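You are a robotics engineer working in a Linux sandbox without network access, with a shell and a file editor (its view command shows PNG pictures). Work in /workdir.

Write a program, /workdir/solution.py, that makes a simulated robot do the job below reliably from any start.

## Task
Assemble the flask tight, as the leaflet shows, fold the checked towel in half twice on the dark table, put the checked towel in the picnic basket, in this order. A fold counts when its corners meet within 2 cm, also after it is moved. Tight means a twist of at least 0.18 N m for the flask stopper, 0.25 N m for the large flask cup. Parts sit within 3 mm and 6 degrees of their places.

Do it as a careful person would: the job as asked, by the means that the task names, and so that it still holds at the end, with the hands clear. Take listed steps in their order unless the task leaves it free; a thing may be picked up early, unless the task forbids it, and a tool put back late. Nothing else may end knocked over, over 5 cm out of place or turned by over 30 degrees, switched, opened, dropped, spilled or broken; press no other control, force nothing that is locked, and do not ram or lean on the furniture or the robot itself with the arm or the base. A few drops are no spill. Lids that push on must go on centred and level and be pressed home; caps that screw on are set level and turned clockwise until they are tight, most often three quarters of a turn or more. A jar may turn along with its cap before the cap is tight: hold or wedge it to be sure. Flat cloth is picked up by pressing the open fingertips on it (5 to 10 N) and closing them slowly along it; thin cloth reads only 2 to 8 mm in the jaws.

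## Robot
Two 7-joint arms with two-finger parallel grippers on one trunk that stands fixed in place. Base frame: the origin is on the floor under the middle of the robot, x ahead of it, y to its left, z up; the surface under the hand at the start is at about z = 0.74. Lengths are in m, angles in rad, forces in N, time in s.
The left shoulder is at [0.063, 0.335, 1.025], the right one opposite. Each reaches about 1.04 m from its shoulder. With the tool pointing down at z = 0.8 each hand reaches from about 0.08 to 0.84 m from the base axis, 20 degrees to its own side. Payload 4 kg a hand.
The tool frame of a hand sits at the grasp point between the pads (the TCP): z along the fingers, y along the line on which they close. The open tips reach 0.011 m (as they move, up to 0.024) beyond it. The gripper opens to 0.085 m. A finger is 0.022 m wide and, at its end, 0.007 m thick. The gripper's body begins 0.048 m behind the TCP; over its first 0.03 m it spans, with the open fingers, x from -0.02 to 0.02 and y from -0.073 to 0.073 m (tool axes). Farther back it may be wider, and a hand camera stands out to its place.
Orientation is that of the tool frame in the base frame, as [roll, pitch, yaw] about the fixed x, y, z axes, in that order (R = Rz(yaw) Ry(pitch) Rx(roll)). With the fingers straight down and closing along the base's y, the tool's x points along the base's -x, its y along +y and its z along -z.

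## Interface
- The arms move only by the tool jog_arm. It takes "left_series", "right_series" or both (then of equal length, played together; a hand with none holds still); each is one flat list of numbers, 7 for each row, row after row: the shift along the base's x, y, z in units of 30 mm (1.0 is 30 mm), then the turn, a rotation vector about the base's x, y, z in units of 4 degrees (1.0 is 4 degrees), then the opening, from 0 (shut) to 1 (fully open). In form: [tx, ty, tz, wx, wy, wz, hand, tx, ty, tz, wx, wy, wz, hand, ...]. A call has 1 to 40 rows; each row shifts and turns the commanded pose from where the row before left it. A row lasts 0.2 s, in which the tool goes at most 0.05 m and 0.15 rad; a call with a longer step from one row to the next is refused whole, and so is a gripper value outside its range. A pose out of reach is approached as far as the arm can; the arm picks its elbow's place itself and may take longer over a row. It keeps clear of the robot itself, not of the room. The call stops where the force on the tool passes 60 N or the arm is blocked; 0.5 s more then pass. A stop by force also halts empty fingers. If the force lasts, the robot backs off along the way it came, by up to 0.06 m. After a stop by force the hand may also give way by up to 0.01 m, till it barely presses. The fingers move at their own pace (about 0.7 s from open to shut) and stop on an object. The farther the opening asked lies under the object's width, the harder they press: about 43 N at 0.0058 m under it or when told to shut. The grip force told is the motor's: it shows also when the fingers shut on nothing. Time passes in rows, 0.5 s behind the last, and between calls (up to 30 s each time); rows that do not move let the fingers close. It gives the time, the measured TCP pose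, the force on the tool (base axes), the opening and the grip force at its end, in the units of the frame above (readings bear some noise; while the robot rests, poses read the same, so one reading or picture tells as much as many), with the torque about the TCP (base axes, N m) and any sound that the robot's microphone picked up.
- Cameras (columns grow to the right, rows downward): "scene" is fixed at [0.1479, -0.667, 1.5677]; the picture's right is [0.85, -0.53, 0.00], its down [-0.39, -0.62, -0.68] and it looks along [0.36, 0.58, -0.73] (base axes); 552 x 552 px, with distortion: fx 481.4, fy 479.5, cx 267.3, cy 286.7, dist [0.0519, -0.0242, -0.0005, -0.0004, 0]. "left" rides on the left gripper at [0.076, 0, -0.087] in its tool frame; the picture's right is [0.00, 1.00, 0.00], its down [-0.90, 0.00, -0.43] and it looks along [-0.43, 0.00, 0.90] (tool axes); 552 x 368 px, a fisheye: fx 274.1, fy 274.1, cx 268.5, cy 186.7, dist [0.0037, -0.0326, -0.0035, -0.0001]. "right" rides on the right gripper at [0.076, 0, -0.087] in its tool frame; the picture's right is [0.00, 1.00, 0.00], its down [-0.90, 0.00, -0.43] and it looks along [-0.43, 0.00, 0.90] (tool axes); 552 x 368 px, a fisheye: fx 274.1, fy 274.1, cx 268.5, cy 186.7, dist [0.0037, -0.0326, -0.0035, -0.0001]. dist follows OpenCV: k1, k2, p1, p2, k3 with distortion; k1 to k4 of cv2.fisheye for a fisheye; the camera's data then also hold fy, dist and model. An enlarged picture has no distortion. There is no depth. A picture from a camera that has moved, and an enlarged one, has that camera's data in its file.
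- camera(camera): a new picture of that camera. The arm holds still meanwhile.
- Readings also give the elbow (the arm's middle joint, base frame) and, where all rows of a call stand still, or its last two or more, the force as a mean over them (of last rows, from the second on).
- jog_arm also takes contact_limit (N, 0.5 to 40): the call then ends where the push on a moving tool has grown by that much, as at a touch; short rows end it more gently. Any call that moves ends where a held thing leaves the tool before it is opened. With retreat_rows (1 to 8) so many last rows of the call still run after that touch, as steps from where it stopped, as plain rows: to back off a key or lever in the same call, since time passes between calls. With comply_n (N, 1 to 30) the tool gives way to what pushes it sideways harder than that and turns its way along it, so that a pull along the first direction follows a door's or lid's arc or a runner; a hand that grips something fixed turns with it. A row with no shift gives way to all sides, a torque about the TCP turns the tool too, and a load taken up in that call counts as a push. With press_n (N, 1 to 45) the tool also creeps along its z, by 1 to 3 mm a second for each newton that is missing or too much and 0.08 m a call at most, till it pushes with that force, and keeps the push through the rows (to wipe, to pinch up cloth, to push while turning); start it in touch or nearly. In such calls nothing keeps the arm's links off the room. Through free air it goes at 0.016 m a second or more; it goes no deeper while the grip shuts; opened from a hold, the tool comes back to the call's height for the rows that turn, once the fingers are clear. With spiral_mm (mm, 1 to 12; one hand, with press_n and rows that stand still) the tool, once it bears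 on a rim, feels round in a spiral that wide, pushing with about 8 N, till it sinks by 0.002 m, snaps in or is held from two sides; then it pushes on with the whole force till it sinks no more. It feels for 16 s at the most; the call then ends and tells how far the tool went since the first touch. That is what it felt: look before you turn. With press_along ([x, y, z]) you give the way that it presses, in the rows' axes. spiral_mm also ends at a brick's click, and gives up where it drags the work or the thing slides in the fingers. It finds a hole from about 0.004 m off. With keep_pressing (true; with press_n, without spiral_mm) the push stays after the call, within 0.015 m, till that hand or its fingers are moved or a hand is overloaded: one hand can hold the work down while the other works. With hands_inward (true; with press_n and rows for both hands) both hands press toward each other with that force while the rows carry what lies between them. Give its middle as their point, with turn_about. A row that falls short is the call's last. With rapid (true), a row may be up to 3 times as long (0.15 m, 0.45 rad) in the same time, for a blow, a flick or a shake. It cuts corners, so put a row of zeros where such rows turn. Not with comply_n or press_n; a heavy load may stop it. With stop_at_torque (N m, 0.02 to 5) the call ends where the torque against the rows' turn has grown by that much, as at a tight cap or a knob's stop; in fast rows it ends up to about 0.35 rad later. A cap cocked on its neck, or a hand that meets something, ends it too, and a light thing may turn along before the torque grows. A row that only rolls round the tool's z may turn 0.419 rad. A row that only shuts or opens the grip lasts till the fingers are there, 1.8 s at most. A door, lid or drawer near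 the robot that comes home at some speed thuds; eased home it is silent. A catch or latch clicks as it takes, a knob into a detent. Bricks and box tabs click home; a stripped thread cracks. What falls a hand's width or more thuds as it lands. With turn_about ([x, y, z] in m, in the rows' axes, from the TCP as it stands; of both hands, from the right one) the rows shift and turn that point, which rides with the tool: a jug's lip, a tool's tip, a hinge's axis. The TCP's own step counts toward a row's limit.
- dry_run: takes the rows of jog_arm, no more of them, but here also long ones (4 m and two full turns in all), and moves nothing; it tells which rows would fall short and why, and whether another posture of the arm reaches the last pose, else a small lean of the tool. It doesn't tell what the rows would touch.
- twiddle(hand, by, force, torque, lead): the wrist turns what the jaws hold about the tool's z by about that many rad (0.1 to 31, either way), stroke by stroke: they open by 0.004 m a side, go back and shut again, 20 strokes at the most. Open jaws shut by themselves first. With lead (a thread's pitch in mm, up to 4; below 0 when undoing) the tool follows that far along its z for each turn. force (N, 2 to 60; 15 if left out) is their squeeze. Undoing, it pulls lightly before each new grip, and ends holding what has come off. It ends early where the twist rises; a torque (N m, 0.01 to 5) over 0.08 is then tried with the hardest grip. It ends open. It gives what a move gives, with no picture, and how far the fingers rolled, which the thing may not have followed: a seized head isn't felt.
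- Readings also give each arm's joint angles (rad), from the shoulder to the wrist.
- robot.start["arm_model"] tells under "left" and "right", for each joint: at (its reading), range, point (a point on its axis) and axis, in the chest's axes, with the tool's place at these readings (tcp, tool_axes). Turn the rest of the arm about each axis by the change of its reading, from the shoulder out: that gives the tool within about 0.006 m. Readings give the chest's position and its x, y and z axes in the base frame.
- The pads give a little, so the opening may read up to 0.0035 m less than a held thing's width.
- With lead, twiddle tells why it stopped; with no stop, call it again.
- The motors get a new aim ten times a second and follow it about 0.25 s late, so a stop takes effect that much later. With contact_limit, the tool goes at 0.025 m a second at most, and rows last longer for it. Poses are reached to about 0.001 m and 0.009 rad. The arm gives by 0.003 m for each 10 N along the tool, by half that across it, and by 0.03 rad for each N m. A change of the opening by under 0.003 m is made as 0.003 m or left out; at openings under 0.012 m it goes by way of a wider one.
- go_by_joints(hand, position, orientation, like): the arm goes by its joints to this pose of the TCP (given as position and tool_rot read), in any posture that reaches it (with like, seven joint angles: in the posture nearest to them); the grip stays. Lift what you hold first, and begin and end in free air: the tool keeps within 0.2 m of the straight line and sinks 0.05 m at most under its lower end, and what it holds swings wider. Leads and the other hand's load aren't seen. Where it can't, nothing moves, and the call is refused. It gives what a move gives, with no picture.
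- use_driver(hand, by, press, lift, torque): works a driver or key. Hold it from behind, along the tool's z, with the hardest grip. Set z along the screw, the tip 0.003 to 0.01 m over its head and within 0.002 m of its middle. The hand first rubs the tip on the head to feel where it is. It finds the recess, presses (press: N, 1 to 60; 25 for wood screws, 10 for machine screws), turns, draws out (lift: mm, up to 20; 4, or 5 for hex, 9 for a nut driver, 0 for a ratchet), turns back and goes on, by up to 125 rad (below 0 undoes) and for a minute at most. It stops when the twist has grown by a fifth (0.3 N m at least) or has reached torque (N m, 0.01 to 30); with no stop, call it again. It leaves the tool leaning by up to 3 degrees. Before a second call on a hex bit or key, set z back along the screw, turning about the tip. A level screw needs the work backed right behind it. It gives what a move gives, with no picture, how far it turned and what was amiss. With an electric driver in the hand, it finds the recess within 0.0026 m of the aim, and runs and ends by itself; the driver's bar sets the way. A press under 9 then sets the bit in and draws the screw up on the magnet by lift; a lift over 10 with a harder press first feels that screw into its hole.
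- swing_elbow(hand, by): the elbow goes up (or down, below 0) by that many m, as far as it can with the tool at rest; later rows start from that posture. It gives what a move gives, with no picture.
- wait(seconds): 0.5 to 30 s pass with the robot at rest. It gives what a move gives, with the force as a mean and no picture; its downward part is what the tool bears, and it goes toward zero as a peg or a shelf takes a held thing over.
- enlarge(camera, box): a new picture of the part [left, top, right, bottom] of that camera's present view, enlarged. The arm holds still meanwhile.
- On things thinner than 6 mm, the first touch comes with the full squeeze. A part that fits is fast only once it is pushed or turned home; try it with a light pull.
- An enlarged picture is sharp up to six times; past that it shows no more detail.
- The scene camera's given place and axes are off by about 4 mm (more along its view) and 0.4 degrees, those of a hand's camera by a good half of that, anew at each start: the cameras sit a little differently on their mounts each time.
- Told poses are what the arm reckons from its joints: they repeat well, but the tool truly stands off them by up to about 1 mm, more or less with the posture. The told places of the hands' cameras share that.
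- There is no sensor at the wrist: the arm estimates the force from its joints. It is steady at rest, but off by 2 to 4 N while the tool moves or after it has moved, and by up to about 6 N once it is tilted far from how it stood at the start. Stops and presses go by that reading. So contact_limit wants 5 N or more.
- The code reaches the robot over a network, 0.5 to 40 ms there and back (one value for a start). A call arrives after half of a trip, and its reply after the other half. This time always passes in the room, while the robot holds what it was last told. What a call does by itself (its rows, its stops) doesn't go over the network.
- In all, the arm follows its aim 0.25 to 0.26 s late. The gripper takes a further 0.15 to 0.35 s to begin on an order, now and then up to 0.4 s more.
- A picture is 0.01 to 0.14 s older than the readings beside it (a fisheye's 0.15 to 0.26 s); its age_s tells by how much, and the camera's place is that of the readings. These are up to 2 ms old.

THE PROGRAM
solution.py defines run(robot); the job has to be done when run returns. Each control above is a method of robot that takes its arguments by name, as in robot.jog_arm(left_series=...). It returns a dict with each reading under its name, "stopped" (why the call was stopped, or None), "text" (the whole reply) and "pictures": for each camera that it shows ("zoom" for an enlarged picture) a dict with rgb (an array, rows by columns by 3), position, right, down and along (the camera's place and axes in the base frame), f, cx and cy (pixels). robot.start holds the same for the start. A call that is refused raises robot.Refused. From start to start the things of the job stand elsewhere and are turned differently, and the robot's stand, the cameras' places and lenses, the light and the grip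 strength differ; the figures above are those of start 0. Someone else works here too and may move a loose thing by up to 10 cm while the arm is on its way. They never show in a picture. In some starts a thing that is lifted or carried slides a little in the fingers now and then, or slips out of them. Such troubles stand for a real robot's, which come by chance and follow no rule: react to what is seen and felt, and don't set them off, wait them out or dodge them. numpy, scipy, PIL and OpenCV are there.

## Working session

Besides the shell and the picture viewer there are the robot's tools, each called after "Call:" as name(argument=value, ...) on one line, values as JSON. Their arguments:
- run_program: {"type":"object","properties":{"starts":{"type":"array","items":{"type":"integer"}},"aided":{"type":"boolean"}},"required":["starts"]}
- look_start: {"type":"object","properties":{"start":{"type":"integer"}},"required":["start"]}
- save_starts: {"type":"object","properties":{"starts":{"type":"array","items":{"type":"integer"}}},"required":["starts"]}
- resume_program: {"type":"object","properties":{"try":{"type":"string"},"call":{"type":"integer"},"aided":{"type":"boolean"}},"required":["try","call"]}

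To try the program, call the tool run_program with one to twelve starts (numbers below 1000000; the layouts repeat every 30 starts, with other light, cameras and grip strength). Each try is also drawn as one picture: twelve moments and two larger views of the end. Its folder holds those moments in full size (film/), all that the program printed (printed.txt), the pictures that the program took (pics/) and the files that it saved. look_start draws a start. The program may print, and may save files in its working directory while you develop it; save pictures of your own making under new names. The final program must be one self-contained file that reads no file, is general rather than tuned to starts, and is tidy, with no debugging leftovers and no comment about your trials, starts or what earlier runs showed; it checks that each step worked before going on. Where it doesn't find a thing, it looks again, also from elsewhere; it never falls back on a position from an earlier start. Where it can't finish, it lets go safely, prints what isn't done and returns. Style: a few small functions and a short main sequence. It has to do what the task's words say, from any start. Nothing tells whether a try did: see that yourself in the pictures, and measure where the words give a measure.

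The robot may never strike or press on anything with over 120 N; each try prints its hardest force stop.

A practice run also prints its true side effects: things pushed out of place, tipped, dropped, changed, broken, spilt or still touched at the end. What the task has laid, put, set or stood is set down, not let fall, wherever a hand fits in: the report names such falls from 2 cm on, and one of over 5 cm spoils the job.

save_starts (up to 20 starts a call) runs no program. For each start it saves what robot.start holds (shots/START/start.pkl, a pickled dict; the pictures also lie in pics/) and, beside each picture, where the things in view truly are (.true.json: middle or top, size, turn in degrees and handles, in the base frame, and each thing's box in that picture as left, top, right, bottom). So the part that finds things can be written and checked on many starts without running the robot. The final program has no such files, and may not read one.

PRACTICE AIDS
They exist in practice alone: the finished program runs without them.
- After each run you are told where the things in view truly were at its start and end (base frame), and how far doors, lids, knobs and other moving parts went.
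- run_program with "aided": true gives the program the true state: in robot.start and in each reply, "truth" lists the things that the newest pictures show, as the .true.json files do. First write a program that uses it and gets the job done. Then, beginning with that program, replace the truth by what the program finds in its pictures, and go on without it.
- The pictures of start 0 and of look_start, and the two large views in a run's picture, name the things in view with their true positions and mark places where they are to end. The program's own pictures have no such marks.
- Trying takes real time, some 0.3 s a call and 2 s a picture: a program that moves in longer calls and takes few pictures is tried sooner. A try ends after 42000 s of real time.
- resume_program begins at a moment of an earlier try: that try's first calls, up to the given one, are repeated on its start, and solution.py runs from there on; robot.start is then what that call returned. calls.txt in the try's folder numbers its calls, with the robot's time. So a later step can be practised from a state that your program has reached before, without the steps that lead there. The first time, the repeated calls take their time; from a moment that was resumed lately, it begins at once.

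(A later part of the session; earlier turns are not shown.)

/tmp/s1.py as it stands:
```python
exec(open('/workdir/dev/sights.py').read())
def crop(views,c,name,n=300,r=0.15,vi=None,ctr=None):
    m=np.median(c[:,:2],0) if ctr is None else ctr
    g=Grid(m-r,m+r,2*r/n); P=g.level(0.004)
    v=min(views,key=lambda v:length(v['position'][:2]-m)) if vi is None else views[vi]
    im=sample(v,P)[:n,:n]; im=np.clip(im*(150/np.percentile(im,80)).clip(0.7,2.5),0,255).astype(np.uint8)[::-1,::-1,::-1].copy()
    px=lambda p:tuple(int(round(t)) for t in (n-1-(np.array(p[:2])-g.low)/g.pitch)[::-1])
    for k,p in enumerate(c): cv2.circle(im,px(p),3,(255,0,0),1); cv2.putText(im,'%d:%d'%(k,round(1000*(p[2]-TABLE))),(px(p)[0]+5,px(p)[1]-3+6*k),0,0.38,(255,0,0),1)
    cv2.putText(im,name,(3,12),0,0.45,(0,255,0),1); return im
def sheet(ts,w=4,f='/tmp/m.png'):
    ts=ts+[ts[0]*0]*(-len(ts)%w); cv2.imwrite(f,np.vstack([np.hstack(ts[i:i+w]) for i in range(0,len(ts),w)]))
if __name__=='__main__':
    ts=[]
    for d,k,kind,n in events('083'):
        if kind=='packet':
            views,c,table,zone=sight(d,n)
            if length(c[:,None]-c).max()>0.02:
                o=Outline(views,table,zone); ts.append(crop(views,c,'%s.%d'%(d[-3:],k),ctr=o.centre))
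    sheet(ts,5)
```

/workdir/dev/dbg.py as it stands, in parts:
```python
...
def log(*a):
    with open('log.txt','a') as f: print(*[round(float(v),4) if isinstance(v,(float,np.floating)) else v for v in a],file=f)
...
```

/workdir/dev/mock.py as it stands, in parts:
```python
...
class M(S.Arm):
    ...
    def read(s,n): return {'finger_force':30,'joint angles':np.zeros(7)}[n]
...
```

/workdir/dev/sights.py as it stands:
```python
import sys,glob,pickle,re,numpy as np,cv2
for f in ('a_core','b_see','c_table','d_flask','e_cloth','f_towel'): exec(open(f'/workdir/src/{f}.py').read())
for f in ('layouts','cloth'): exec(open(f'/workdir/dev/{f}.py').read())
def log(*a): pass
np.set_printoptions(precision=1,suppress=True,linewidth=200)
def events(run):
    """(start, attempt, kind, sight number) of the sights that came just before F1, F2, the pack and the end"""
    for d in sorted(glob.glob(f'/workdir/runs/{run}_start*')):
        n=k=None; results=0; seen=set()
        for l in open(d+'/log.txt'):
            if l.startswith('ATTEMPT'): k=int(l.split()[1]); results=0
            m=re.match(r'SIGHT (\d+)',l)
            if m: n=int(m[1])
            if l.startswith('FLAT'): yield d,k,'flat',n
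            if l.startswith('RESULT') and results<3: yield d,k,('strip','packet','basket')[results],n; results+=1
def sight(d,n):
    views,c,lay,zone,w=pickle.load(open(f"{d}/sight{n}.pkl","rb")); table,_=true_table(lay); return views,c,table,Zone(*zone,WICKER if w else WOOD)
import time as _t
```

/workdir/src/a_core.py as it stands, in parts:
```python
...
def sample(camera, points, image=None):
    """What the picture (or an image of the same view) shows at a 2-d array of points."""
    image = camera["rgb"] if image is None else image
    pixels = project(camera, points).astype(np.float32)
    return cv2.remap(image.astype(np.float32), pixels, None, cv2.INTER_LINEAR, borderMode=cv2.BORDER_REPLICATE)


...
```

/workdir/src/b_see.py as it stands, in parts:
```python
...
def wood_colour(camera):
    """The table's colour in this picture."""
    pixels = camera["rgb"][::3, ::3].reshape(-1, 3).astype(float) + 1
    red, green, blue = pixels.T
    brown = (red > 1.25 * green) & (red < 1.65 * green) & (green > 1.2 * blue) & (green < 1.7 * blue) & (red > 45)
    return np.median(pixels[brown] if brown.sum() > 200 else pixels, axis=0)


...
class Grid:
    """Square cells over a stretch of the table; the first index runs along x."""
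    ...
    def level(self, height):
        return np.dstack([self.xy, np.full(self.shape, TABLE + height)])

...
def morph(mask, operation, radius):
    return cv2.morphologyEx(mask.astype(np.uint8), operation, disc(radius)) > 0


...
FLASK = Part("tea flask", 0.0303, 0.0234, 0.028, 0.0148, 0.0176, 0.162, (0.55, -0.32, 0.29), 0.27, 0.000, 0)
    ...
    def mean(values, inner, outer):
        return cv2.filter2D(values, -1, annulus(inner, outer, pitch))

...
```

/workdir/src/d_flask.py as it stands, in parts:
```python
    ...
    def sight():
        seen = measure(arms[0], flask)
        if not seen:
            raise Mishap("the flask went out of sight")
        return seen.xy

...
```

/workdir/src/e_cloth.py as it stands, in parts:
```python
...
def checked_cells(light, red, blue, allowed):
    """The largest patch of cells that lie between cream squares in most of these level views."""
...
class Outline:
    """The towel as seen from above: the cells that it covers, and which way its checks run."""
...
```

```bash
cd /workdir; awk '/^ATTEMPT 3/{f=1} f' runs/083_start142/log.txt | grep -vE 'widths|elbow' | head -14 | cut -c1-150; awk '/^ATTEMPT/{f=1} f' runs/083_start131/log.txt | grep -B8 -A3 '72 N' | cut -c1-150;  grep -B6 -A6 '!! 2413' runs/083_start126/log.txt | cut -c1-150; python3 - <<'E'
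import cv2,numpy as np
ts=[]
for s,ns in (('142',(26,27,28,29,30,31)),('131',(10,11,12,13,14,15))):
    for n in ns:
        im=cv2.imread(f'runs/083_start{s}/sight{n}.png'); cv2.putText(im,f'{s} {n}',(3,12),0,0.45,(0,255,0),1); ts.append(im)
cv2.imwrite('/tmp/m.png',np.vstack([np.hstack(ts[i:i+6]) for i in (0,6)]))
E
```

```text
ATTEMPT 3 kind 0 t 2014.9 real 5533
SIGHT 24 size [139. 263.] area 0.177 miss [-7, 7, -5, 30] t 2036.6 real 5597 [[562,-260,6],[604,-32,1],[585,4,1],[570,-238,5]] open 0.29 
SIGHT 25 size [142. 403.] area 0.276 miss [11, -2, 27, 18] t 2045.1 real 5605 [[562,-260,6],[604,-32,1],[585,4,1],[570,-238,5]] open 0.29 
    lifted 50 l 3.6/37 r 5.9/26
    taut 0.403 l 3.6/37 r 5.9/25
SIGHT 26 size [130. 440.] area 0.268 miss [21, 1, 0, -6] t 2087.4 real 5838 [[719,-244,11],[623,162,1],[648,190,7],[703,-196,23]] open 0.27 
    lifted 50 l 4.0/4 r 4.3/37
    taut 0.352 l 4.0/4 r 4.3/37
SIGHT 27 size [133. 357.] area 0.268 miss [3, 14, 1, 3] t 2144.8 real 6146 [[723,-240,28],[713,176,20],[739,204,17],[733,-198,34]] open 0.32 
    lifted 50 l 2.3/37 r 5.6/23
    taut 0.324 l 2.3/37 r 5.6/23
SIGHT 28 size [100. 450.] area 0.260 miss [16, 12, 19, 13] t 2194.6 real 6446 [[731,-271,29],[797,112,18],[664,150,1],[741,-233,1]] open 0.31 
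    lifted 50 l 5.2/37 r 3.2/37
    taut 0.383 l 5.2/37 r 3.2/37
    stroked l 85.3/1
    stroked r 85.5/1
    stroked r 85.5/0
    stroked r 85.3/1
    stroked r 85.3/2
    stroked r 85.5/0
SIGHT 13 size [304. 379.] area 0.703 miss [4, 14, 6, 6] t 1357.4 real 3295 [[615,16,13],[679,282,15],[405,364,1],[369,17,17]] open 0.71 
    widths [0.375 0.348 0.325] depths [0.28  0.269 0.147]
   !! 1363.3 ['stopped in row 2 (left hand): the force on the tool passed its limit at 72 N (the readings are from after the stop); the commanded']
    lifted 50 l 0.0/25 r 0.0/26
    lifted 55 l 2.7/32 r 2.7/32
    taut 0.353 l 2.7/31 r 2.7/32
    lifted 50 l 2.4/23 r 2.4/9
    taut 0.246 l 2.4/23 r 2.1/9
elbow reset left [-0.232  0.553 -1.038  1.293  0.469  1.545 -0.744]
SIGHT 30 size [314. 428.] area 0.958 miss [6, 6, 0, 9] t 2391.0 real 7196 [[329,-170,1],[363,216,1],[649,254,1],[640,-167,1]] open 0.96 
    widths [0.418 0.428 0.425] depths [0.316 0.306 0.302]
    lifted 50 l 2.4/23 r 9.6/19
   !! 2413.9 ['right hand out of reach, approached as far as the arm can: row 9 (row 9: joint 6, 7 at its end (1 is at the shoulder); short by 0.']
MISHAP the towel did not follow both hands
   !! 2431.9 ['right hand out of reach, approached as far as the arm can: row 13 (row 13: joint 5, 7 at its end (1 is at the shoulder); short by ']
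FAILED time
  end l t 2454.5 [0.4198 0.4789 1.12  ] [0.  0.1 0. ] F [0.5, 4.4, -1.2] T [-0.47, -0.09, -0.03] op 0.0495 0.0
  end r t 2454.5 [ 0.4205 -0.4784  1.1195] [0.  0.1 0. ] F [-0.4, -0.2, -0.7] T [-0.03, 0.11, 0.17] op 0.0216 0.2
```

View /tmp/m.png

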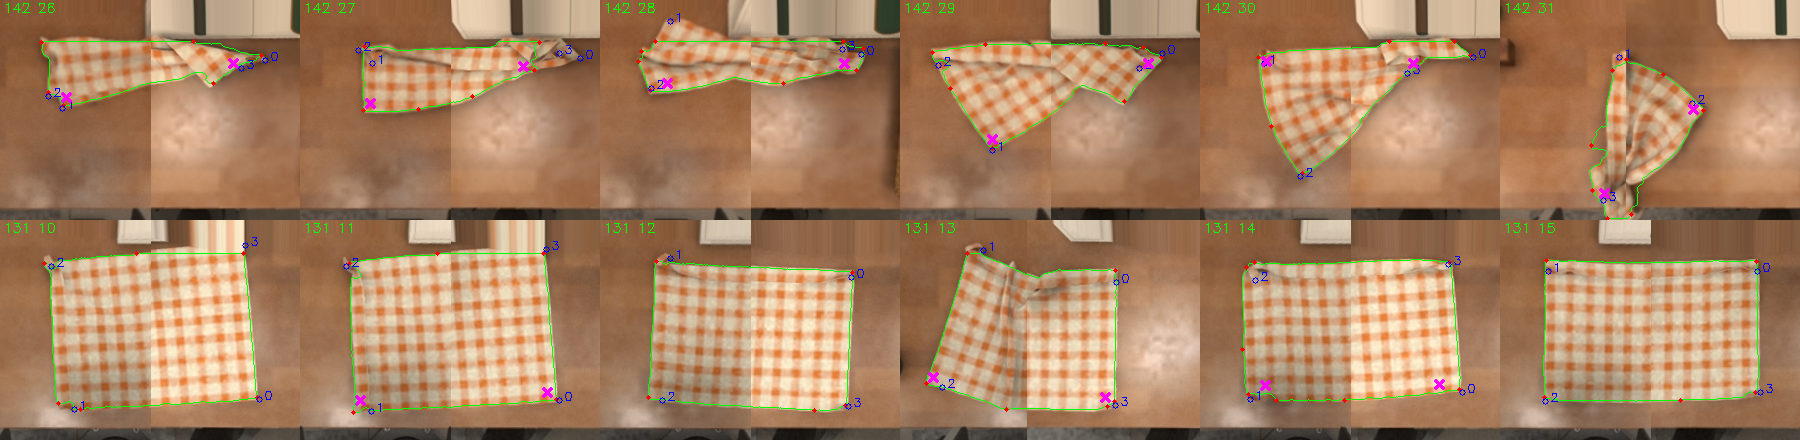

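```bash
cd /workdir; grep -n ' 13[56][0-9]\.' runs/083_start131/calls.txt | cut -c1-260 | head -14; grep -E 'zone|parked' runs/083_start131/log.txt | cut -c1-420; cat src/c_table.py
```

```text
701:701 1350.6 s jog_arm
702:702 1352.6 s jog_arm
703:703 1355.5 s jog_arm
704:704 1355.5 s camera
705:705 1355.5 s camera
706:706 1357.4 s jog_arm
707:707 1357.4 s camera
708:708 1357.5 s camera
709:709 1362.5 s jog_arm
710:710 1363.3 s jog_arm
711:711 1368.6 s jog_arm
zone Zone(near=np.float64(0.3220000000000002), far=np.float64(0.6770000000000002), y=0, ground=Ground(mix=(1, -0.5, -1.3), reach=20)) 0.322 0.84 (array([ 0.5547, -0.4617]), np.float64(-0.0881428908116317)) true Zone(near=0.31999999999999995, far=0.6749999999999999, y=0.0, ground=Ground(mix=(1, -0.5, -1.3), reach=20)) [0.58, 0.41] [0.552, -0.463, -95.0]
parked [0.445 0.475] 629.1


# ---------------------------------------------------------------- the table

# tilt: from upright, or None if that is not known; toward: the bearing to which a tilted thing's top points
Thing = namedtuple("Thing", "xy part tilt toward", defaults=(0, 0))
BASKET = (0.29, 0.205, 0.055)               # its length, width and height


def thing_axis(thing):
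    """A thing's part, its place, and its axis as seen from above."""
    return thing.part, thing.xy, np.sin(thing.tilt or 0) * heading(thing.toward)


def front_edge(views, about, ys):
    """Where the table's near edge runs, given roughly that and the ys of its bare cells."""
    grid = Grid((about - 0.03, np.percentile(ys, 20)), (about + 0.03, np.percentile(ys, 80)), 0.002)
    woodiness = np.median(blend(views, grid.level(0)) @ [1, 3, 0], 1)
    return grid.xy[np.argmax(np.gradient(ndimage.gaussian_filter1d(woodiness, 1))), 0, 0]


class Table:
    """What stands where: the top's edges, leaflets, low clutter, and loose things as upright cylinders."""

    def __init__(self, views):
        self.grid = grid = Grid((0.1, -1.1), (1.05, 0.95), 0.005)
        points, x = grid.level(0), grid.xy[..., 0]
        seen = np.array([in_view(view, points) for view in views])
        light, red, blue = np.moveaxis([tones(sample(view, points), wood_colour(view)) for view in views], -1, 0)
        wood = seen & (np.abs(light + 0.05) < 0.45) & (np.abs(red + 0.04) < 0.11) & (np.abs(blue - 0.04) < 0.12)
        grey = seen & (red < -0.17) & (blue > 0.12)
        self.bare = morph(wood.sum(0) > 0.25 * seen.sum(0), cv2.MORPH_OPEN, 1)
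        top = largest(morph(self.bare, cv2.MORPH_OPEN, 3))
        self.front, self.back = front_edge(views, np.percentile(x[top], 0.2), grid.xy[top][:, 1]), np.percentile(x[top], 99.8)
        self.top = hull(largest(morph(self.bare, cv2.MORPH_OPEN, 1)))
        paper = (grey.sum(0) > 0.5 * seen.sum(0)) & ~self.bare & (x > self.front) & (x < self.back - 0.01)
        self.tall, self.walls, self.basket = np.zeros(grid.shape, bool), np.zeros(grid.shape, bool), None
        for sheet in blobs(morph(morph(paper, cv2.MORPH_CLOSE, 1), cv2.MORPH_OPEN, 3)):
            if sheet.sum() > 150 and x[sheet].max() > self.back - 0.1 and x[sheet].min() > self.front + 0.15:
                self.tall |= hull(sheet)
        self.to_tall, self.things = self.distances(self.tall), {}
        self.parts = {part.name: part for part in (FLASK, *PARTS)}
        edges = blend(views, Grid(grid.low, grid.xy[-1, -1] + 0.001, grid.pitch / 2).level(0.005), edginess)[::2, ::2, 0]
        busy = (edges > np.median(edges[top]) + 0.9) & (x > self.front + 0.015) & (x < self.back - 0.025)
        self.set_clutter(morph(ndimage.binary_fill_holes(busy), cv2.MORPH_ERODE, 1))

    def distances(self, mask):
        return ndimage.distance_transform_edt(~mask) * self.grid.pitch

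    def set_clutter(self, mask):
        self.clutter, self.to_clutter = mask, self.distances(mask | self.tall)

    def set_basket(self, basket):
        """Note where the basket stands; its walls count as clutter."""
        others, self.basket = self.clutter & ~self.walls, basket
        self.walls = self.in_basket(self.grid.xy) & ~self.in_basket(self.grid.xy, 0.012)
        self.set_clutter(others | self.walls)

    def in_basket(self, xy, inset=0.0):
        centre, angle = self.basket
        offsets = (xy - centre) @ np.transpose([heading(angle), heading(angle + np.pi / 2)])
        return np.all(np.abs(offsets) < np.divide(BASKET[:2], 2) - inset, -1)

    def wipe(self, xy, radius):
        """Strike a loose thing's own traces from the clutter."""
        away = length(self.grid.xy - xy)
        labels, _ = ndimage.label(self.clutter)
        for label in set(labels[away < radius]) - {0}:
            trace = labels == label
            self.set_clutter(self.clutter & ~(trace if away[trace].max() < radius + 0.06 else away < radius + 0.025))

    def holds(self, xy):
        """Whether a thing could stand at these places."""
        return ((self.grid.lookup(1.0 * self.top, xy) > 0.5) & (xy[..., 0] > self.front + 0.01) & (xy[..., 0] < self.back - 0.01)
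                & (self.grid.lookup(self.to_tall, xy) > 0.01))

    def apart(self, xy, but=()):
        """How far these places lie from the nearest loose thing's middle."""
        return np.min([np.ones(np.shape(xy)[:-1])] + [length(xy - thing.xy) for name, thing in self.things.items()
                                                      if name not in but], 0)

    def room(self, centres, radii, but=(), slack=0):
        """The least gap between these balls and everything that stands on the table, give or take the slack."""
        xy, height = centres[..., :2], centres[..., 2] - TABLE
        foot = xy - np.multiply.outer(height.clip(0, 0.29), [0.24, 0])        # leaflets lean back
        sides = [(self.grid.lookup(self.to_tall, foot), 0.29), (self.back + 0.03 - xy[..., 0], 9),
                 (self.grid.lookup(self.to_clutter, xy) - slack, 0.075)]
        for part, middle, axis in (thing_axis(thing) for name, thing in self.things.items() if name not in but):
            along = np.clip((xy - middle) @ axis, -part.height / 2, part.height / 2)
            sides.append((length(xy - middle - np.multiply.outer(along, axis)) - part.radius - slack,
                          max(part.height * (1 - length(axis)), 2 * part.radius * length(axis))))
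        gaps = [np.hypot(np.maximum(across, 0), np.maximum(height - top, 0)) for across, top in sides]
        return (np.min(gaps, 0) - radii).min(-1)

    def spots(self, name, near, apart):
        """Free places for a loose thing, best first: so far from the others, and near this place."""
        xy = self.grid.xy[::3, ::3].reshape(-1, 2)
        xy = xy[(xy[:, 0] > self.front + 0.07) & (xy[:, 0] < self.back - 0.05) & self.holds(xy - [0, 0.1])
                & (self.grid.lookup(self.to_clutter, xy) > 0.055)]
        gap = self.apart(xy, [name])
        order = np.argsort(0.1 * length(xy - near) - np.minimum(gap, apart))
        return xy[order][gap[order] > 0.07]


def hand_balls(position, attitude, width, load=None):
    """Balls that cover the hand and its load."""
    pad = width / 2
    paired = [(0, pad + 0.004, 0.008, 0.012), (0, pad + 0.012, -0.018, 0.015), (0, 0.052, -0.058, 0.022),
              (0.076, 0.02, -0.1, 0.03)]
    balls = paired + [(x, -y, z, radius) for x, y, z, radius in paired]
    balls = np.array(balls + [(0, 0, -z, 0.045) for z in (0.1, 0.15, 0.2, 0.25, 0.31)])
    centres, radii = position + balls[:, :3] @ tool_axes(attitude).T, balls[:, 3]
    if load:
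        radius = load.part.radius
        centres, radii = np.vstack([centres, position - UP * (load.hang - radius / 2)]), np.append(radii, radius)
    return centres, radii


def hand_room(table, poses, width, load=None, but=(), slack=0):
    return min(table.room(*hand_balls(*pose, width, load), but, slack) for pose in poses)


def draw_in(arm, position, attitude):
    """The place nearest to this one, at its height, that the arm reaches in this attitude."""
    outward = np.append(heading(bearing(position - 0.31 * tool_axes(attitude)[:, 2] - arm.shoulder)), 0)
    for shift in sorted(np.arange(-0.3, 0.15, 0.01), key=abs):
        if arm.reaches(position + shift * outward, attitude, 0.008):
            return position + shift * outward
    return position


def elbow_astray(arm):
    return abs(arm.read("joint angles")[2]) > 0.3


def unwind(arm):
    """If an empty arm has strayed from its usual posture, bring it back to that high over the table."""
    if elbow_astray(arm) and not arm.load and arm.width > 0:
        log("UNWIND", arm.side, arm.read("joint angles"))
        attitude = np.array([bearing(arm.aim - arm.shoulder), 0.2, 0])
        arm.swing(draw_in(arm, at(arm.aim, max(arm.aim[2] - TABLE, 0.32)), attitude), attitude)


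def travel(arm, table, position, attitude, pause=0):
    """Go up, across and down to a pose, clear of everything on the way; a load is kept as low as that allows."""
    def clear_height(place, held):
        def merit(height):
            pose = draw_in(arm, at(place, height), held), held
            return min(hand_room(table, [pose], arm.width, arm.load, slack=0.025 if arm.load else 0.1), 0.02)

        return max(np.arange(floor, max(floor + 0.01, 0.5), 0.02), key=lambda height: merit(height) - 0.001 * height)

    ends = arm.aim[2] - TABLE, position[2] - TABLE
    floor = max(min(ends), 0.025 + arm.load.hang) if arm.load else max(ends)
    across = [(arm.aim, arm.attitude)] + arm.line([*position[:2], arm.aim[2]], attitude, 0.035)
    heights = ndimage.maximum_filter1d([clear_height(*pose) for pose in across], 3 if arm.load else 999)
    route = [(draw_in(arm, at(place, height), held), held) for (place, held), height in zip(across, heights)]
    poses = []
    for pose in route + [(position, attitude)]:
        poses += arm.line(*pose, step=0.036 if arm.load else 0.045, start=poses[-1] if poses else None)
    if not play({arm: poses + poses[-1:] * pause}):
        unwind(arm)
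        raise Mishap(f"the {arm.side} arm was stopped on its way")


def best_attitude(arm, table, poses_of, width, pitches=(0,), but=(), yaws=np.arange(-3.6, 3.6, 0.15)):
    """(room, attitude) in which the arm reaches all positions of poses_of(attitude) with the most room."""
    choices = []
    for pitch in pitches:
        for yaw in yaws:
            attitude = np.array([yaw, pitch, 0])
            poses = [(position, attitude) for position in poses_of(attitude)]
            if all(arm.reaches(*pose) for pose in poses):
                room = hand_room(table, poses, width, but=but)
                twist = abs(yaw - bearing(poses[0][0] - arm.shoulder))
                choices.append((min(room, 0.025) - 0.002 * twist - 0.03 * abs(pitch), room, attitude))
    return max(choices, key=lambda choice: choice[0])[1:] if choices else (-1, None)


def rest_pose(arm):
    return np.array([0.42, 1.45 * arm.shoulder[1], 1.12]), np.array([0, 0.1, 0])


def rest(arm, table):
    """Park the arm high up on its own side, with its elbow up."""
    if length(arm.aim - rest_pose(arm)[0]) > 0.001:
        travel(arm, table, *rest_pose(arm))
    if elbow_astray(arm):
        arm.swing(*rest_pose(arm))


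def rest_both(arms, table):
    for arm in arms:
        rest(arm, table)


def get_ready(arms):
    """Bring both arms from any start to their resting places."""
    play({arm: arm.line([0.42, arm.aim[1], 1.15]) for arm in arms})
    for arm in arms:
        arm.swing(*rest_pose(arm))


def survey(arms):
    """Hand pictures of the whole table, in three rows."""
    views = []
    for x, pitch, order in [(0.64, 0.5, 1), (0.5, 0.35, -1), (0.43, -0.15, 1)]:
        for sideways in [(0.6, -0.2), (0.4, -0.4), (0.2, -0.6), (0.0, -0.75)][::order]:
            paths = {arm: arm.line([x, y, 1.08], (0, pitch, 0)) for arm, y in zip(arms, sideways)}
            play({arm: poses + poses[-1:] * 3 for arm, poses in paths.items()})
            views += [arm.picture() for arm in arms]
    for index, arm in enumerate(arms):
        arm.wood = np.median([wood_colour(view) for view in views[index::2]], 0)
    return views


def find_basket(views):
    """The middle of the wicker basket and the bearing of its long side, or None."""
    grid = Grid((0.15, -1.15), (0.95, 0.15), 0.003)
    yellow = -blend(views, grid.level(BASKET[2]))[..., 1:].sum(-1)
    pieces = blobs(morph(cv2.GaussianBlur(yellow, (0, 0), 1.5) > 0.12, cv2.MORPH_OPEN, 8))
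    if not pieces:
        return None

    def walls(pose, outset):
        ahead, left = heading(pose[2]), heading(pose[2] + np.pi / 2)
        corners = [pose[:2] + a * (BASKET[0] / 2 + outset) * ahead + b * (BASKET[1] / 2 + outset) * left
                   for a, b in ((1, 1), (1, -1), (-1, -1), (-1, 1), (1, 1))]
        return grid.lookup(yellow, np.linspace(corners[:-1], corners[1:], 40)[3:-3]).mean(0)

    def contrast(pose):
        return walls(pose, -0.005) - walls(pose, 0.005)

    box = grid.places(cv2.boxPoints(cv2.minAreaRect(cv2.findNonZero(pieces[0].astype(np.uint8)))))
    long = max(box[1] - box[0], box[2] - box[1], key=length)
    rough = np.append(box.mean(0), bearing(long * np.sign(long[0])))
    pose = optimize.minimize(lambda pose: -contrast(pose).sum(), rough, method="Nelder-Mead", options={
        "initial_simplex": rough + np.vstack([np.zeros(3), np.diag([0.005, 0.005, 0.03])])}).x
    log("basket", rough, pose, contrast(pose))
    return (pose[:2], pose[2]) if np.sort(contrast(pose))[1] > 0.05 else None
```

```bash
cd /workdir; cat > /tmp/s5.py <<'E'
exec(open('/tmp/s1.py').read().split("if __name__")[0])
d='runs/083_start131'; views,c,table,zone=sight(d,13)
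g=Grid([0.25,0.15],[0.7,0.7],0.001); ts=[]
for v in (views[0],views[2]):
    ts.append(cv2.resize(v['rgb'][...,::-1],None,fx=1.5,fy=1.5)); print(v['position']*1000)
views,c,table,zone=sight(d,14); ts+=[cv2.resize(v['rgb'][...,::-1],None,fx=1.5,fy=1.5) for v in (views[0],views[2])]
sheet(ts,2); print(FLASK)
E
python3 /tmp/s5.py; sed -n 1,30p src/d_flask.py
```

```text
[ 401.7  170.4 1157.9]
[ 571.1  170.6 1159.1]
Part(name='tea flask', radius=0.0303, waist=0.0234, hold=0.028, hole=0.0148, rim=0.0176, height=0.162, tone=(0.55, -0.32, 0.29), clear=0.27, seat=0.0, thread=0)


# ---------------------------------------------------------------- finding and carrying parts

Load = namedtuple("Load", "part hang")      # hang: the TCP's height above the part's foot
LEANS = (0, 0.2, 0.35, 0.5, 0.65)           # pitches that take a hand beyond its upright reach


def lens_over(point, attitude, distance=0.187):
    """Where the TCP stands when the hand camera is straight above this point."""
    return point + distance * UP - tool_axes(attitude) @ LENS


def measure(arm, thing):
    """The thing, placed exactly by its top face as seen from above; None if it doesn't stand upright about there."""
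    part, top = thing.part, at(thing.xy, thing.part.height)
    picture = arm.close_up(top, part.rim + 0.016)
    centre, contrast = fit_rims(picture, top, rims_of(part), 0.009)
    face = sample(picture, (centre + max((part.hole + part.rim) / 2, part.rim - 0.003) * SPOKES)[None])
    unlike = np.percentile(stray(tones(face, arm.wood), part), 80)
    plain = np.arange(max(part.hole + 0.0014, 0.004), part.rim - 0.0014, 0.0002)
    rings = rim_contrast(picture, centre, plain).max() if len(plain) > 10 else 0
    log("measure", part.name, part.height, (centre - top)[:2], "c", contrast / len(rims_of(part)), "u", unlike, "r", rings, "true", miss(arm, part.name, centre))
    if contrast < part.clear * len(rims_of(part)) or unlike > 0.65 or rings > 0.36 and thing.tilt != 0:
        return None
    return Thing(centre[:2], part)


def examine(arm, thing):
    """How a thing that was dropped stands or lies, as seen from above; None if it isn't about there."""
```

View /tmp/m.png

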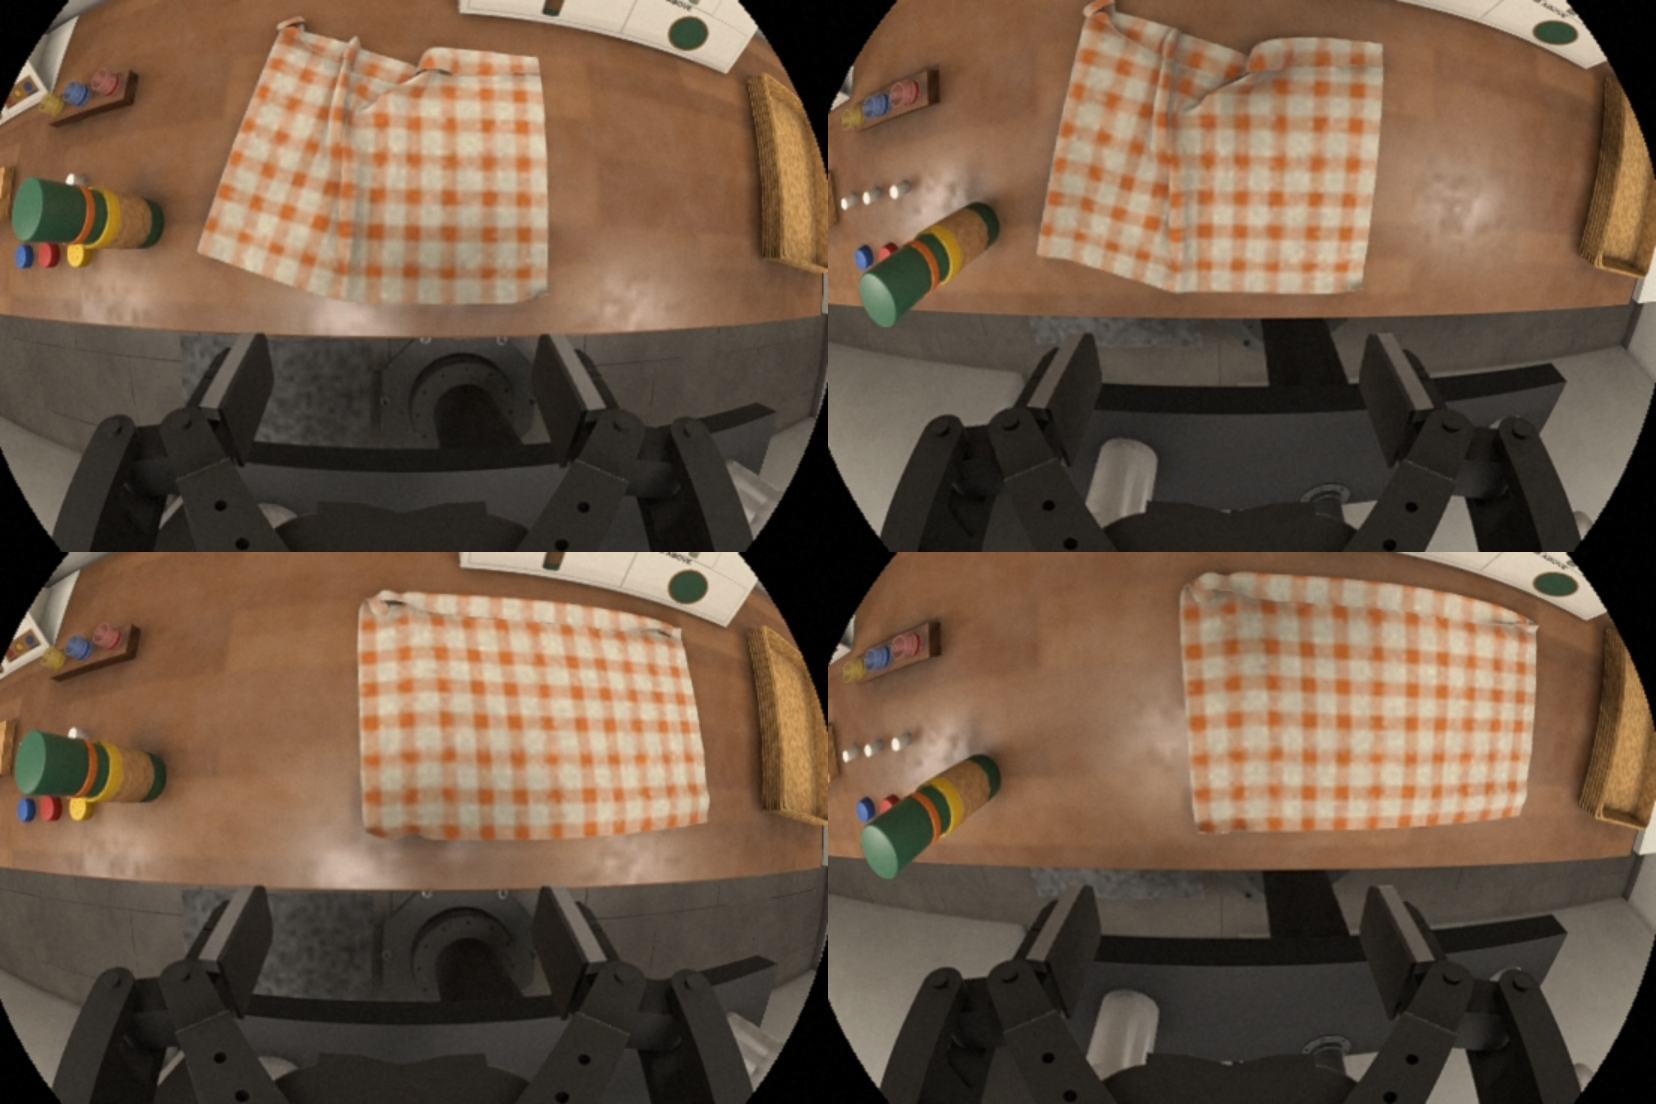

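```bash
cd /workdir; cat > /tmp/z7.py <<'E'
import glob,re,json,sys,numpy as np
for d in sorted(glob.glob('runs/%s_start*'%sys.argv[1])):
    T=open(d+'/log.txt').read().split('ATTEMPT ')[1:]
    for A in T:
        k=A.split()[0]; A=A.split('FLAT')[0]; S=A.split('SIGHT ')[1:]; row=''
        for s in S:
            m=re.search(r'widths \[(.*?)\] depths \[(.*?)\]',s)
            if not m: continue
            w=np.array(m[1].split(),float); dp=np.array(m[2].split(),float); area=float(re.search(r'area (\S+)',s)[1])
            op=np.all(abs(w-0.43)<0.012) and np.all((dp>0.255)&(dp<0.325)); nar=0.345<w.min()<0.418 and np.ptp(w)<0.05 and np.median(dp)>0.24
            state='O' if op else 'n%d'%(1000*w.min()) if nar else '%d'%(100*area)
            if op and 'stripe' in s:
                sh=np.array(re.search(r'stripe \[(.*?)\]',s)[1].split(),float)
                if abs(sh).max()>7.2: state='o'
            act='D' if 'CRIMP' in s else 'M%d'%s.count('stroked') if 'stroked' in s else 'S' if 'taut' in s else '1' if 'lifted' in s else '-'
            if act=='S' and 'corner ' in s: act='c'+'/'.join('%.0f'%float(x) for x in re.findall(r'corner \d+ . miss (\S+)',s))
            row+=' '+state+('' if act=='S' else ':'+act)
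        print(d[14:]+'.'+k,row)
E
python3 /tmp/z7.py 083
```

```text
120.0  21 43 46 43 O:D O:-
120.1  40 45 38 37 41 51 O:D O:-
120.2  27 84 o O:D O:-
120.3  31 47 o
121.0  27 57 n415:M6 O:c3/15 O:c12 o 74 O:D O:-
121.1  21 28 n409:M6 92 O:D o 76 O:D O:c2/12 72 O:D O:-
121.2  34 51 53
122.0  24 47 68 91 88 O:D O:-
122.1  21:1 32 56 O:D O:-
122.2  30 36 66 74 n414:M6 O:c3/12 O:D O:-
122.3  24 61 69 O:D O:-
125.0  25 40 61 68 n363:M6 n369 n368:M10 n362 n370:M6 n372 n366:M10 71 77 n417:M6 O:D O:-
125.1  38 n368:M6 n382 n394:M10 n383 85 O:D O:-
125.2  20:1 25 43 50
126.0  26 51 79 86 O:D O:-
126.1  35 44 n411:M6 O:D O:-
126.2  44 68 70 n362:M6 n384 n382:M10 n383 n384:M6 n392 n394:M10 n401 95:1
127.0  23 42 65 45 O:D o 85 O:D o 80 O:c2/16 O:D O:-
127.1  42 n416:M4 79 O:D O:-
127.2  23 42 n410:M6 O:D O:-
127.3  33 38 56 O:c23 O:D O:c8
129.0  25 n415:M5 82 72 68 71 62 65 74 63 o O:D O:-
129.1  27 n417:M6 n346 O:D O:-
129.2  37 63 81 O:D O:-
129.3  39 O:D O:-
129.4  39
131.0  24 48 n389:M6 n380 n396:M10 n399 n392:M6 n382 n398:M10 n400 n396:M6 n398 n395:M10 70 o O:D O:-
131.1  30 50 O:D 83 70 O:D O:-
132.0  26 54 98:D O:c2/14 87 O:D O:c1/14 88 O:D O:-
132.1  49 83 O:D O:-
132.2  43 77 81 73 n411:M6 o O:c16 91 90 87
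135.0  28 52 n416:M6 O:D o 80 O:D O:-
135.1  21:1 21 31 31 61 54 78 O:D O:-
135.2  43 51 n412:M6 O:c13 O:c5/16 O:D o O:c14 O:D O:-
142.0  25 57:1 53 O:D O:-
142.1  48 o O:D O:-
142.2  20:1 25 29 40 n411:M6 O:D O:-
142.3  27 26 26 26 40 39 30
149.0  28:1 29 n355:M6 n376 75 107 79 85 105 78 108 O:D O:-
149.1  30 63 53 53 77 n403:M5 106:1 79
```

```bash
cd /workdir; python3 - <<'E'
import cv2,numpy as np
ts=[]
for s,ns in (('149',range(2,14)),('129',range(0,12))):
    for n in ns:
        im=cv2.imread(f'runs/083_start{s}/sight{n}.png'); cv2.putText(im,f'{s} {n}',(3,12),0,0.45,(0,255,0),1); ts.append(im)
cv2.imwrite('/tmp/m.png',np.vstack([np.hstack(ts[i:i+6]) for i in range(0,24,6)]))
E
```

```text
(no output)
```

View /tmp/m.png

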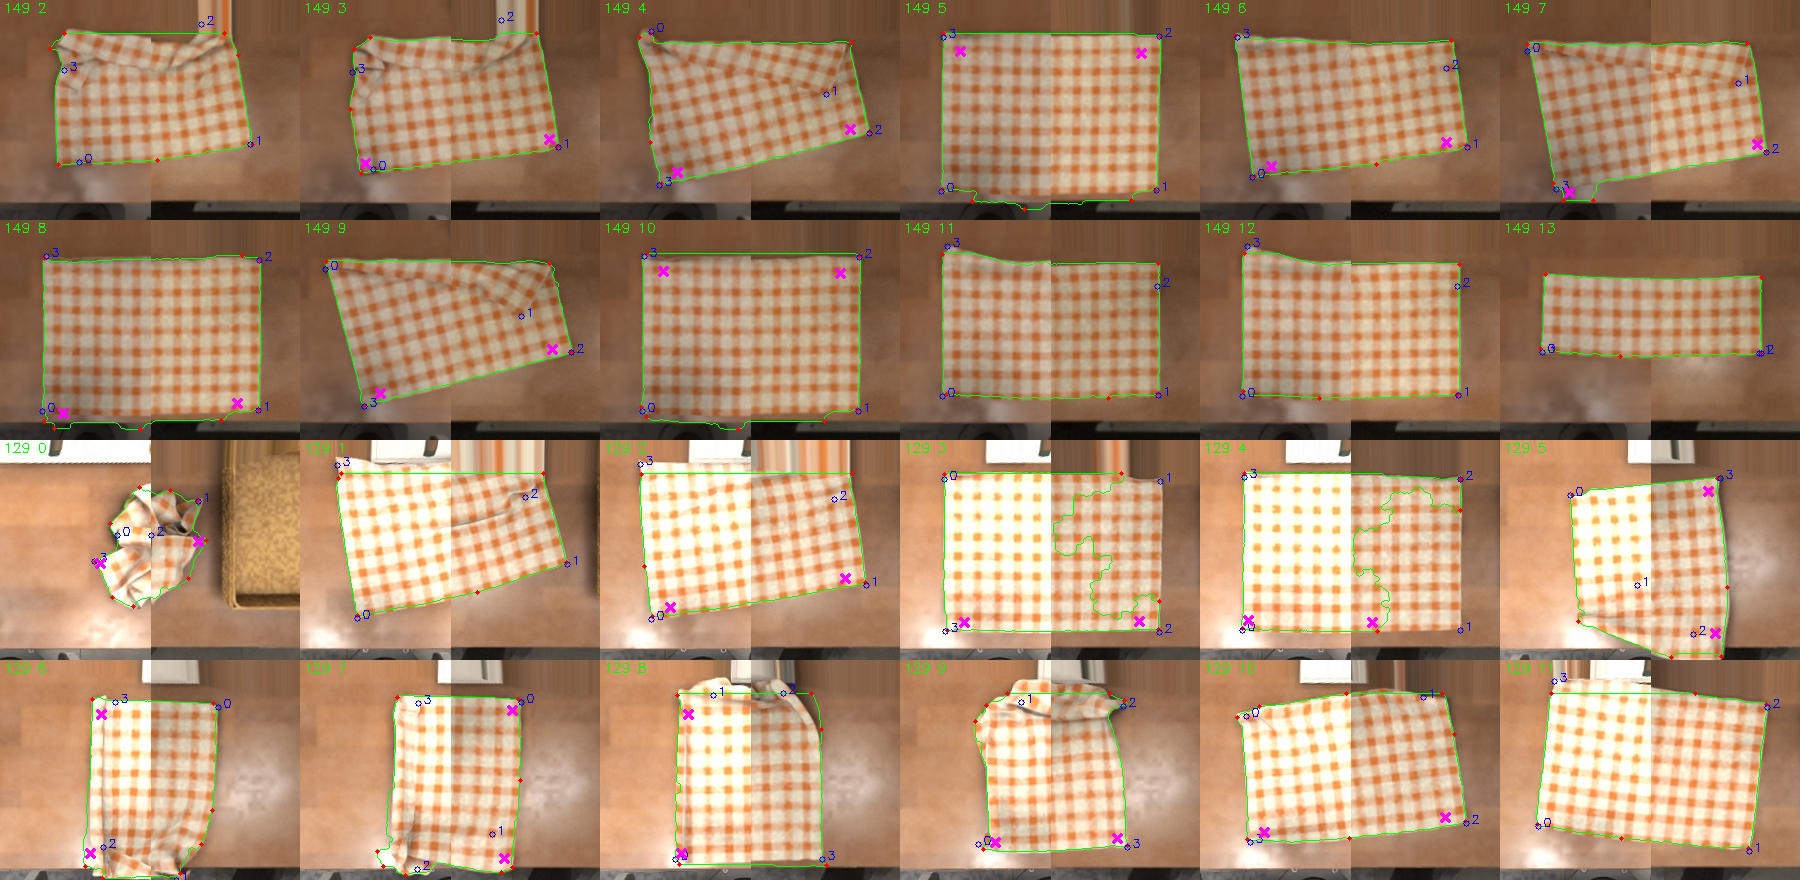

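```bash
cd /workdir; cat > /tmp/s6.py <<'E'
exec(open('/tmp/s1.py').read().split("if __name__")[0])
ts=[]
_tc=towel_cells
def towel_cells(light,red,blue,on,*a):
    global DATA; DATA=light,red,blue,on
    return _tc(light,red,blue,on,*a)
for s,n in ((129,3),(129,4),(149,5),(149,8)):
    views,c,table,zone=sight('runs/083_start%d'%s,n); o=Outline(views,table,zone); light,red,blue,on=DATA
    j=int(np.argwhere(o.mask).mean(0)[1]); cut=lambda im:np.ascontiguousarray(im[0:230,j-150:j+150][::-1,::-1])
    paler = ndimage.gaussian_filter(red.data, (0, 7, 7)) - ndimage.gaussian_filter(red.data, (0, 1, 1))
    cream = ((red < -0.15) & (paler > 0.04) & (red + blue < 0.03) & (light > -1.1)).filled(False)
    for i,v in enumerate(views):
        im=sample(v,o.grid.level(0.003))[...,::-1].astype(np.uint8); im[cream[i]]=(255,0,0); im[light.mask[i]]//=3; ts.append(cut(im))
        print(s,n,i,wood_colour(v),'cream red',np.percentile(red[i][o.mask].compressed(),[10,25]).round(2)*100,'r+b',np.percentile((red+blue)[i][o.mask].compressed(),[10,50,90]).round(2)*100)
    mix=zone.ground.mix; mixed=np.ma.median(mix[0]*light+mix[1]*red+mix[2]*blue,0).filled(-1)
    wicker = morph(np.ma.median(red + blue, 0).filled(0) < -0.25, cv2.MORPH_OPEN, 5)
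    im=cv2.merge([np.uint8(np.clip(100+120*mixed,0,255))]*3); core=checked_cells(light,red,blue,on&~morph(wicker,cv2.MORPH_DILATE,2)); im[wicker,0]=255
    im[core&~morph(core,cv2.MORPH_ERODE,1)]=(0,0,255); im[o.mask&~morph(o.mask,cv2.MORPH_ERODE,1)]=(0,255,0); ts.append(cut(im))
sheet(ts,5)
E
python3 /tmp/s6.py
```

```text
129 3 0 [211. 153. 111.] cream red [-31. -31.] r+b [-20.  -9.  -0.]
129 3 1 [174. 127.  91.] cream red [-26. -22.] r+b [-7. -0.  3.]
129 3 2 [212. 158. 119.] cream red [-29. -29.] r+b [-20. -10.  -1.]
129 3 3 [158. 119.  85.] cream red [-21. -17.] r+b [-2.  4.  7.]
129 4 0 [216. 157. 114.] cream red [-31. -31.] r+b [-20.  -8.  -0.]
129 4 1 [167. 122.  86.] cream red [-24. -21.] r+b [-3.  2.  5.]
129 4 2 [208. 155. 116.] cream red [-29. -29.] r+b [-19.  -9.  -1.]
129 4 3 [161. 121.  87.] cream red [-21. -18.] r+b [-2.  3.  6.]
149 5 0 [125.  88.  63.] cream red [-25. -21.] r+b [-6. -1.  2.]
149 5 1 [124.  87.  61.] cream red [-25. -21.] r+b [-9. -4. -1.]
149 5 2 [128.  93.  69.] cream red [-22. -18.] r+b [-7. -2.  1.]
149 5 3 [144. 105.  76.] cream red [-22. -17.] r+b [-8. -3.  0.]
149 8 0 [124.  87.  62.] cream red [-25. -21.] r+b [-6. -1.  2.]
149 8 1 [130.  91.  64.] cream red [-25. -21.] r+b [-9. -4. -1.]
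149 8 2 [118.  85.  64.] cream red [-23. -18.] r+b [-9. -4. -1.]
149 8 3 [140. 102.  74.] cream red [-22. -17.] r+b [-8. -3. -0.]
```

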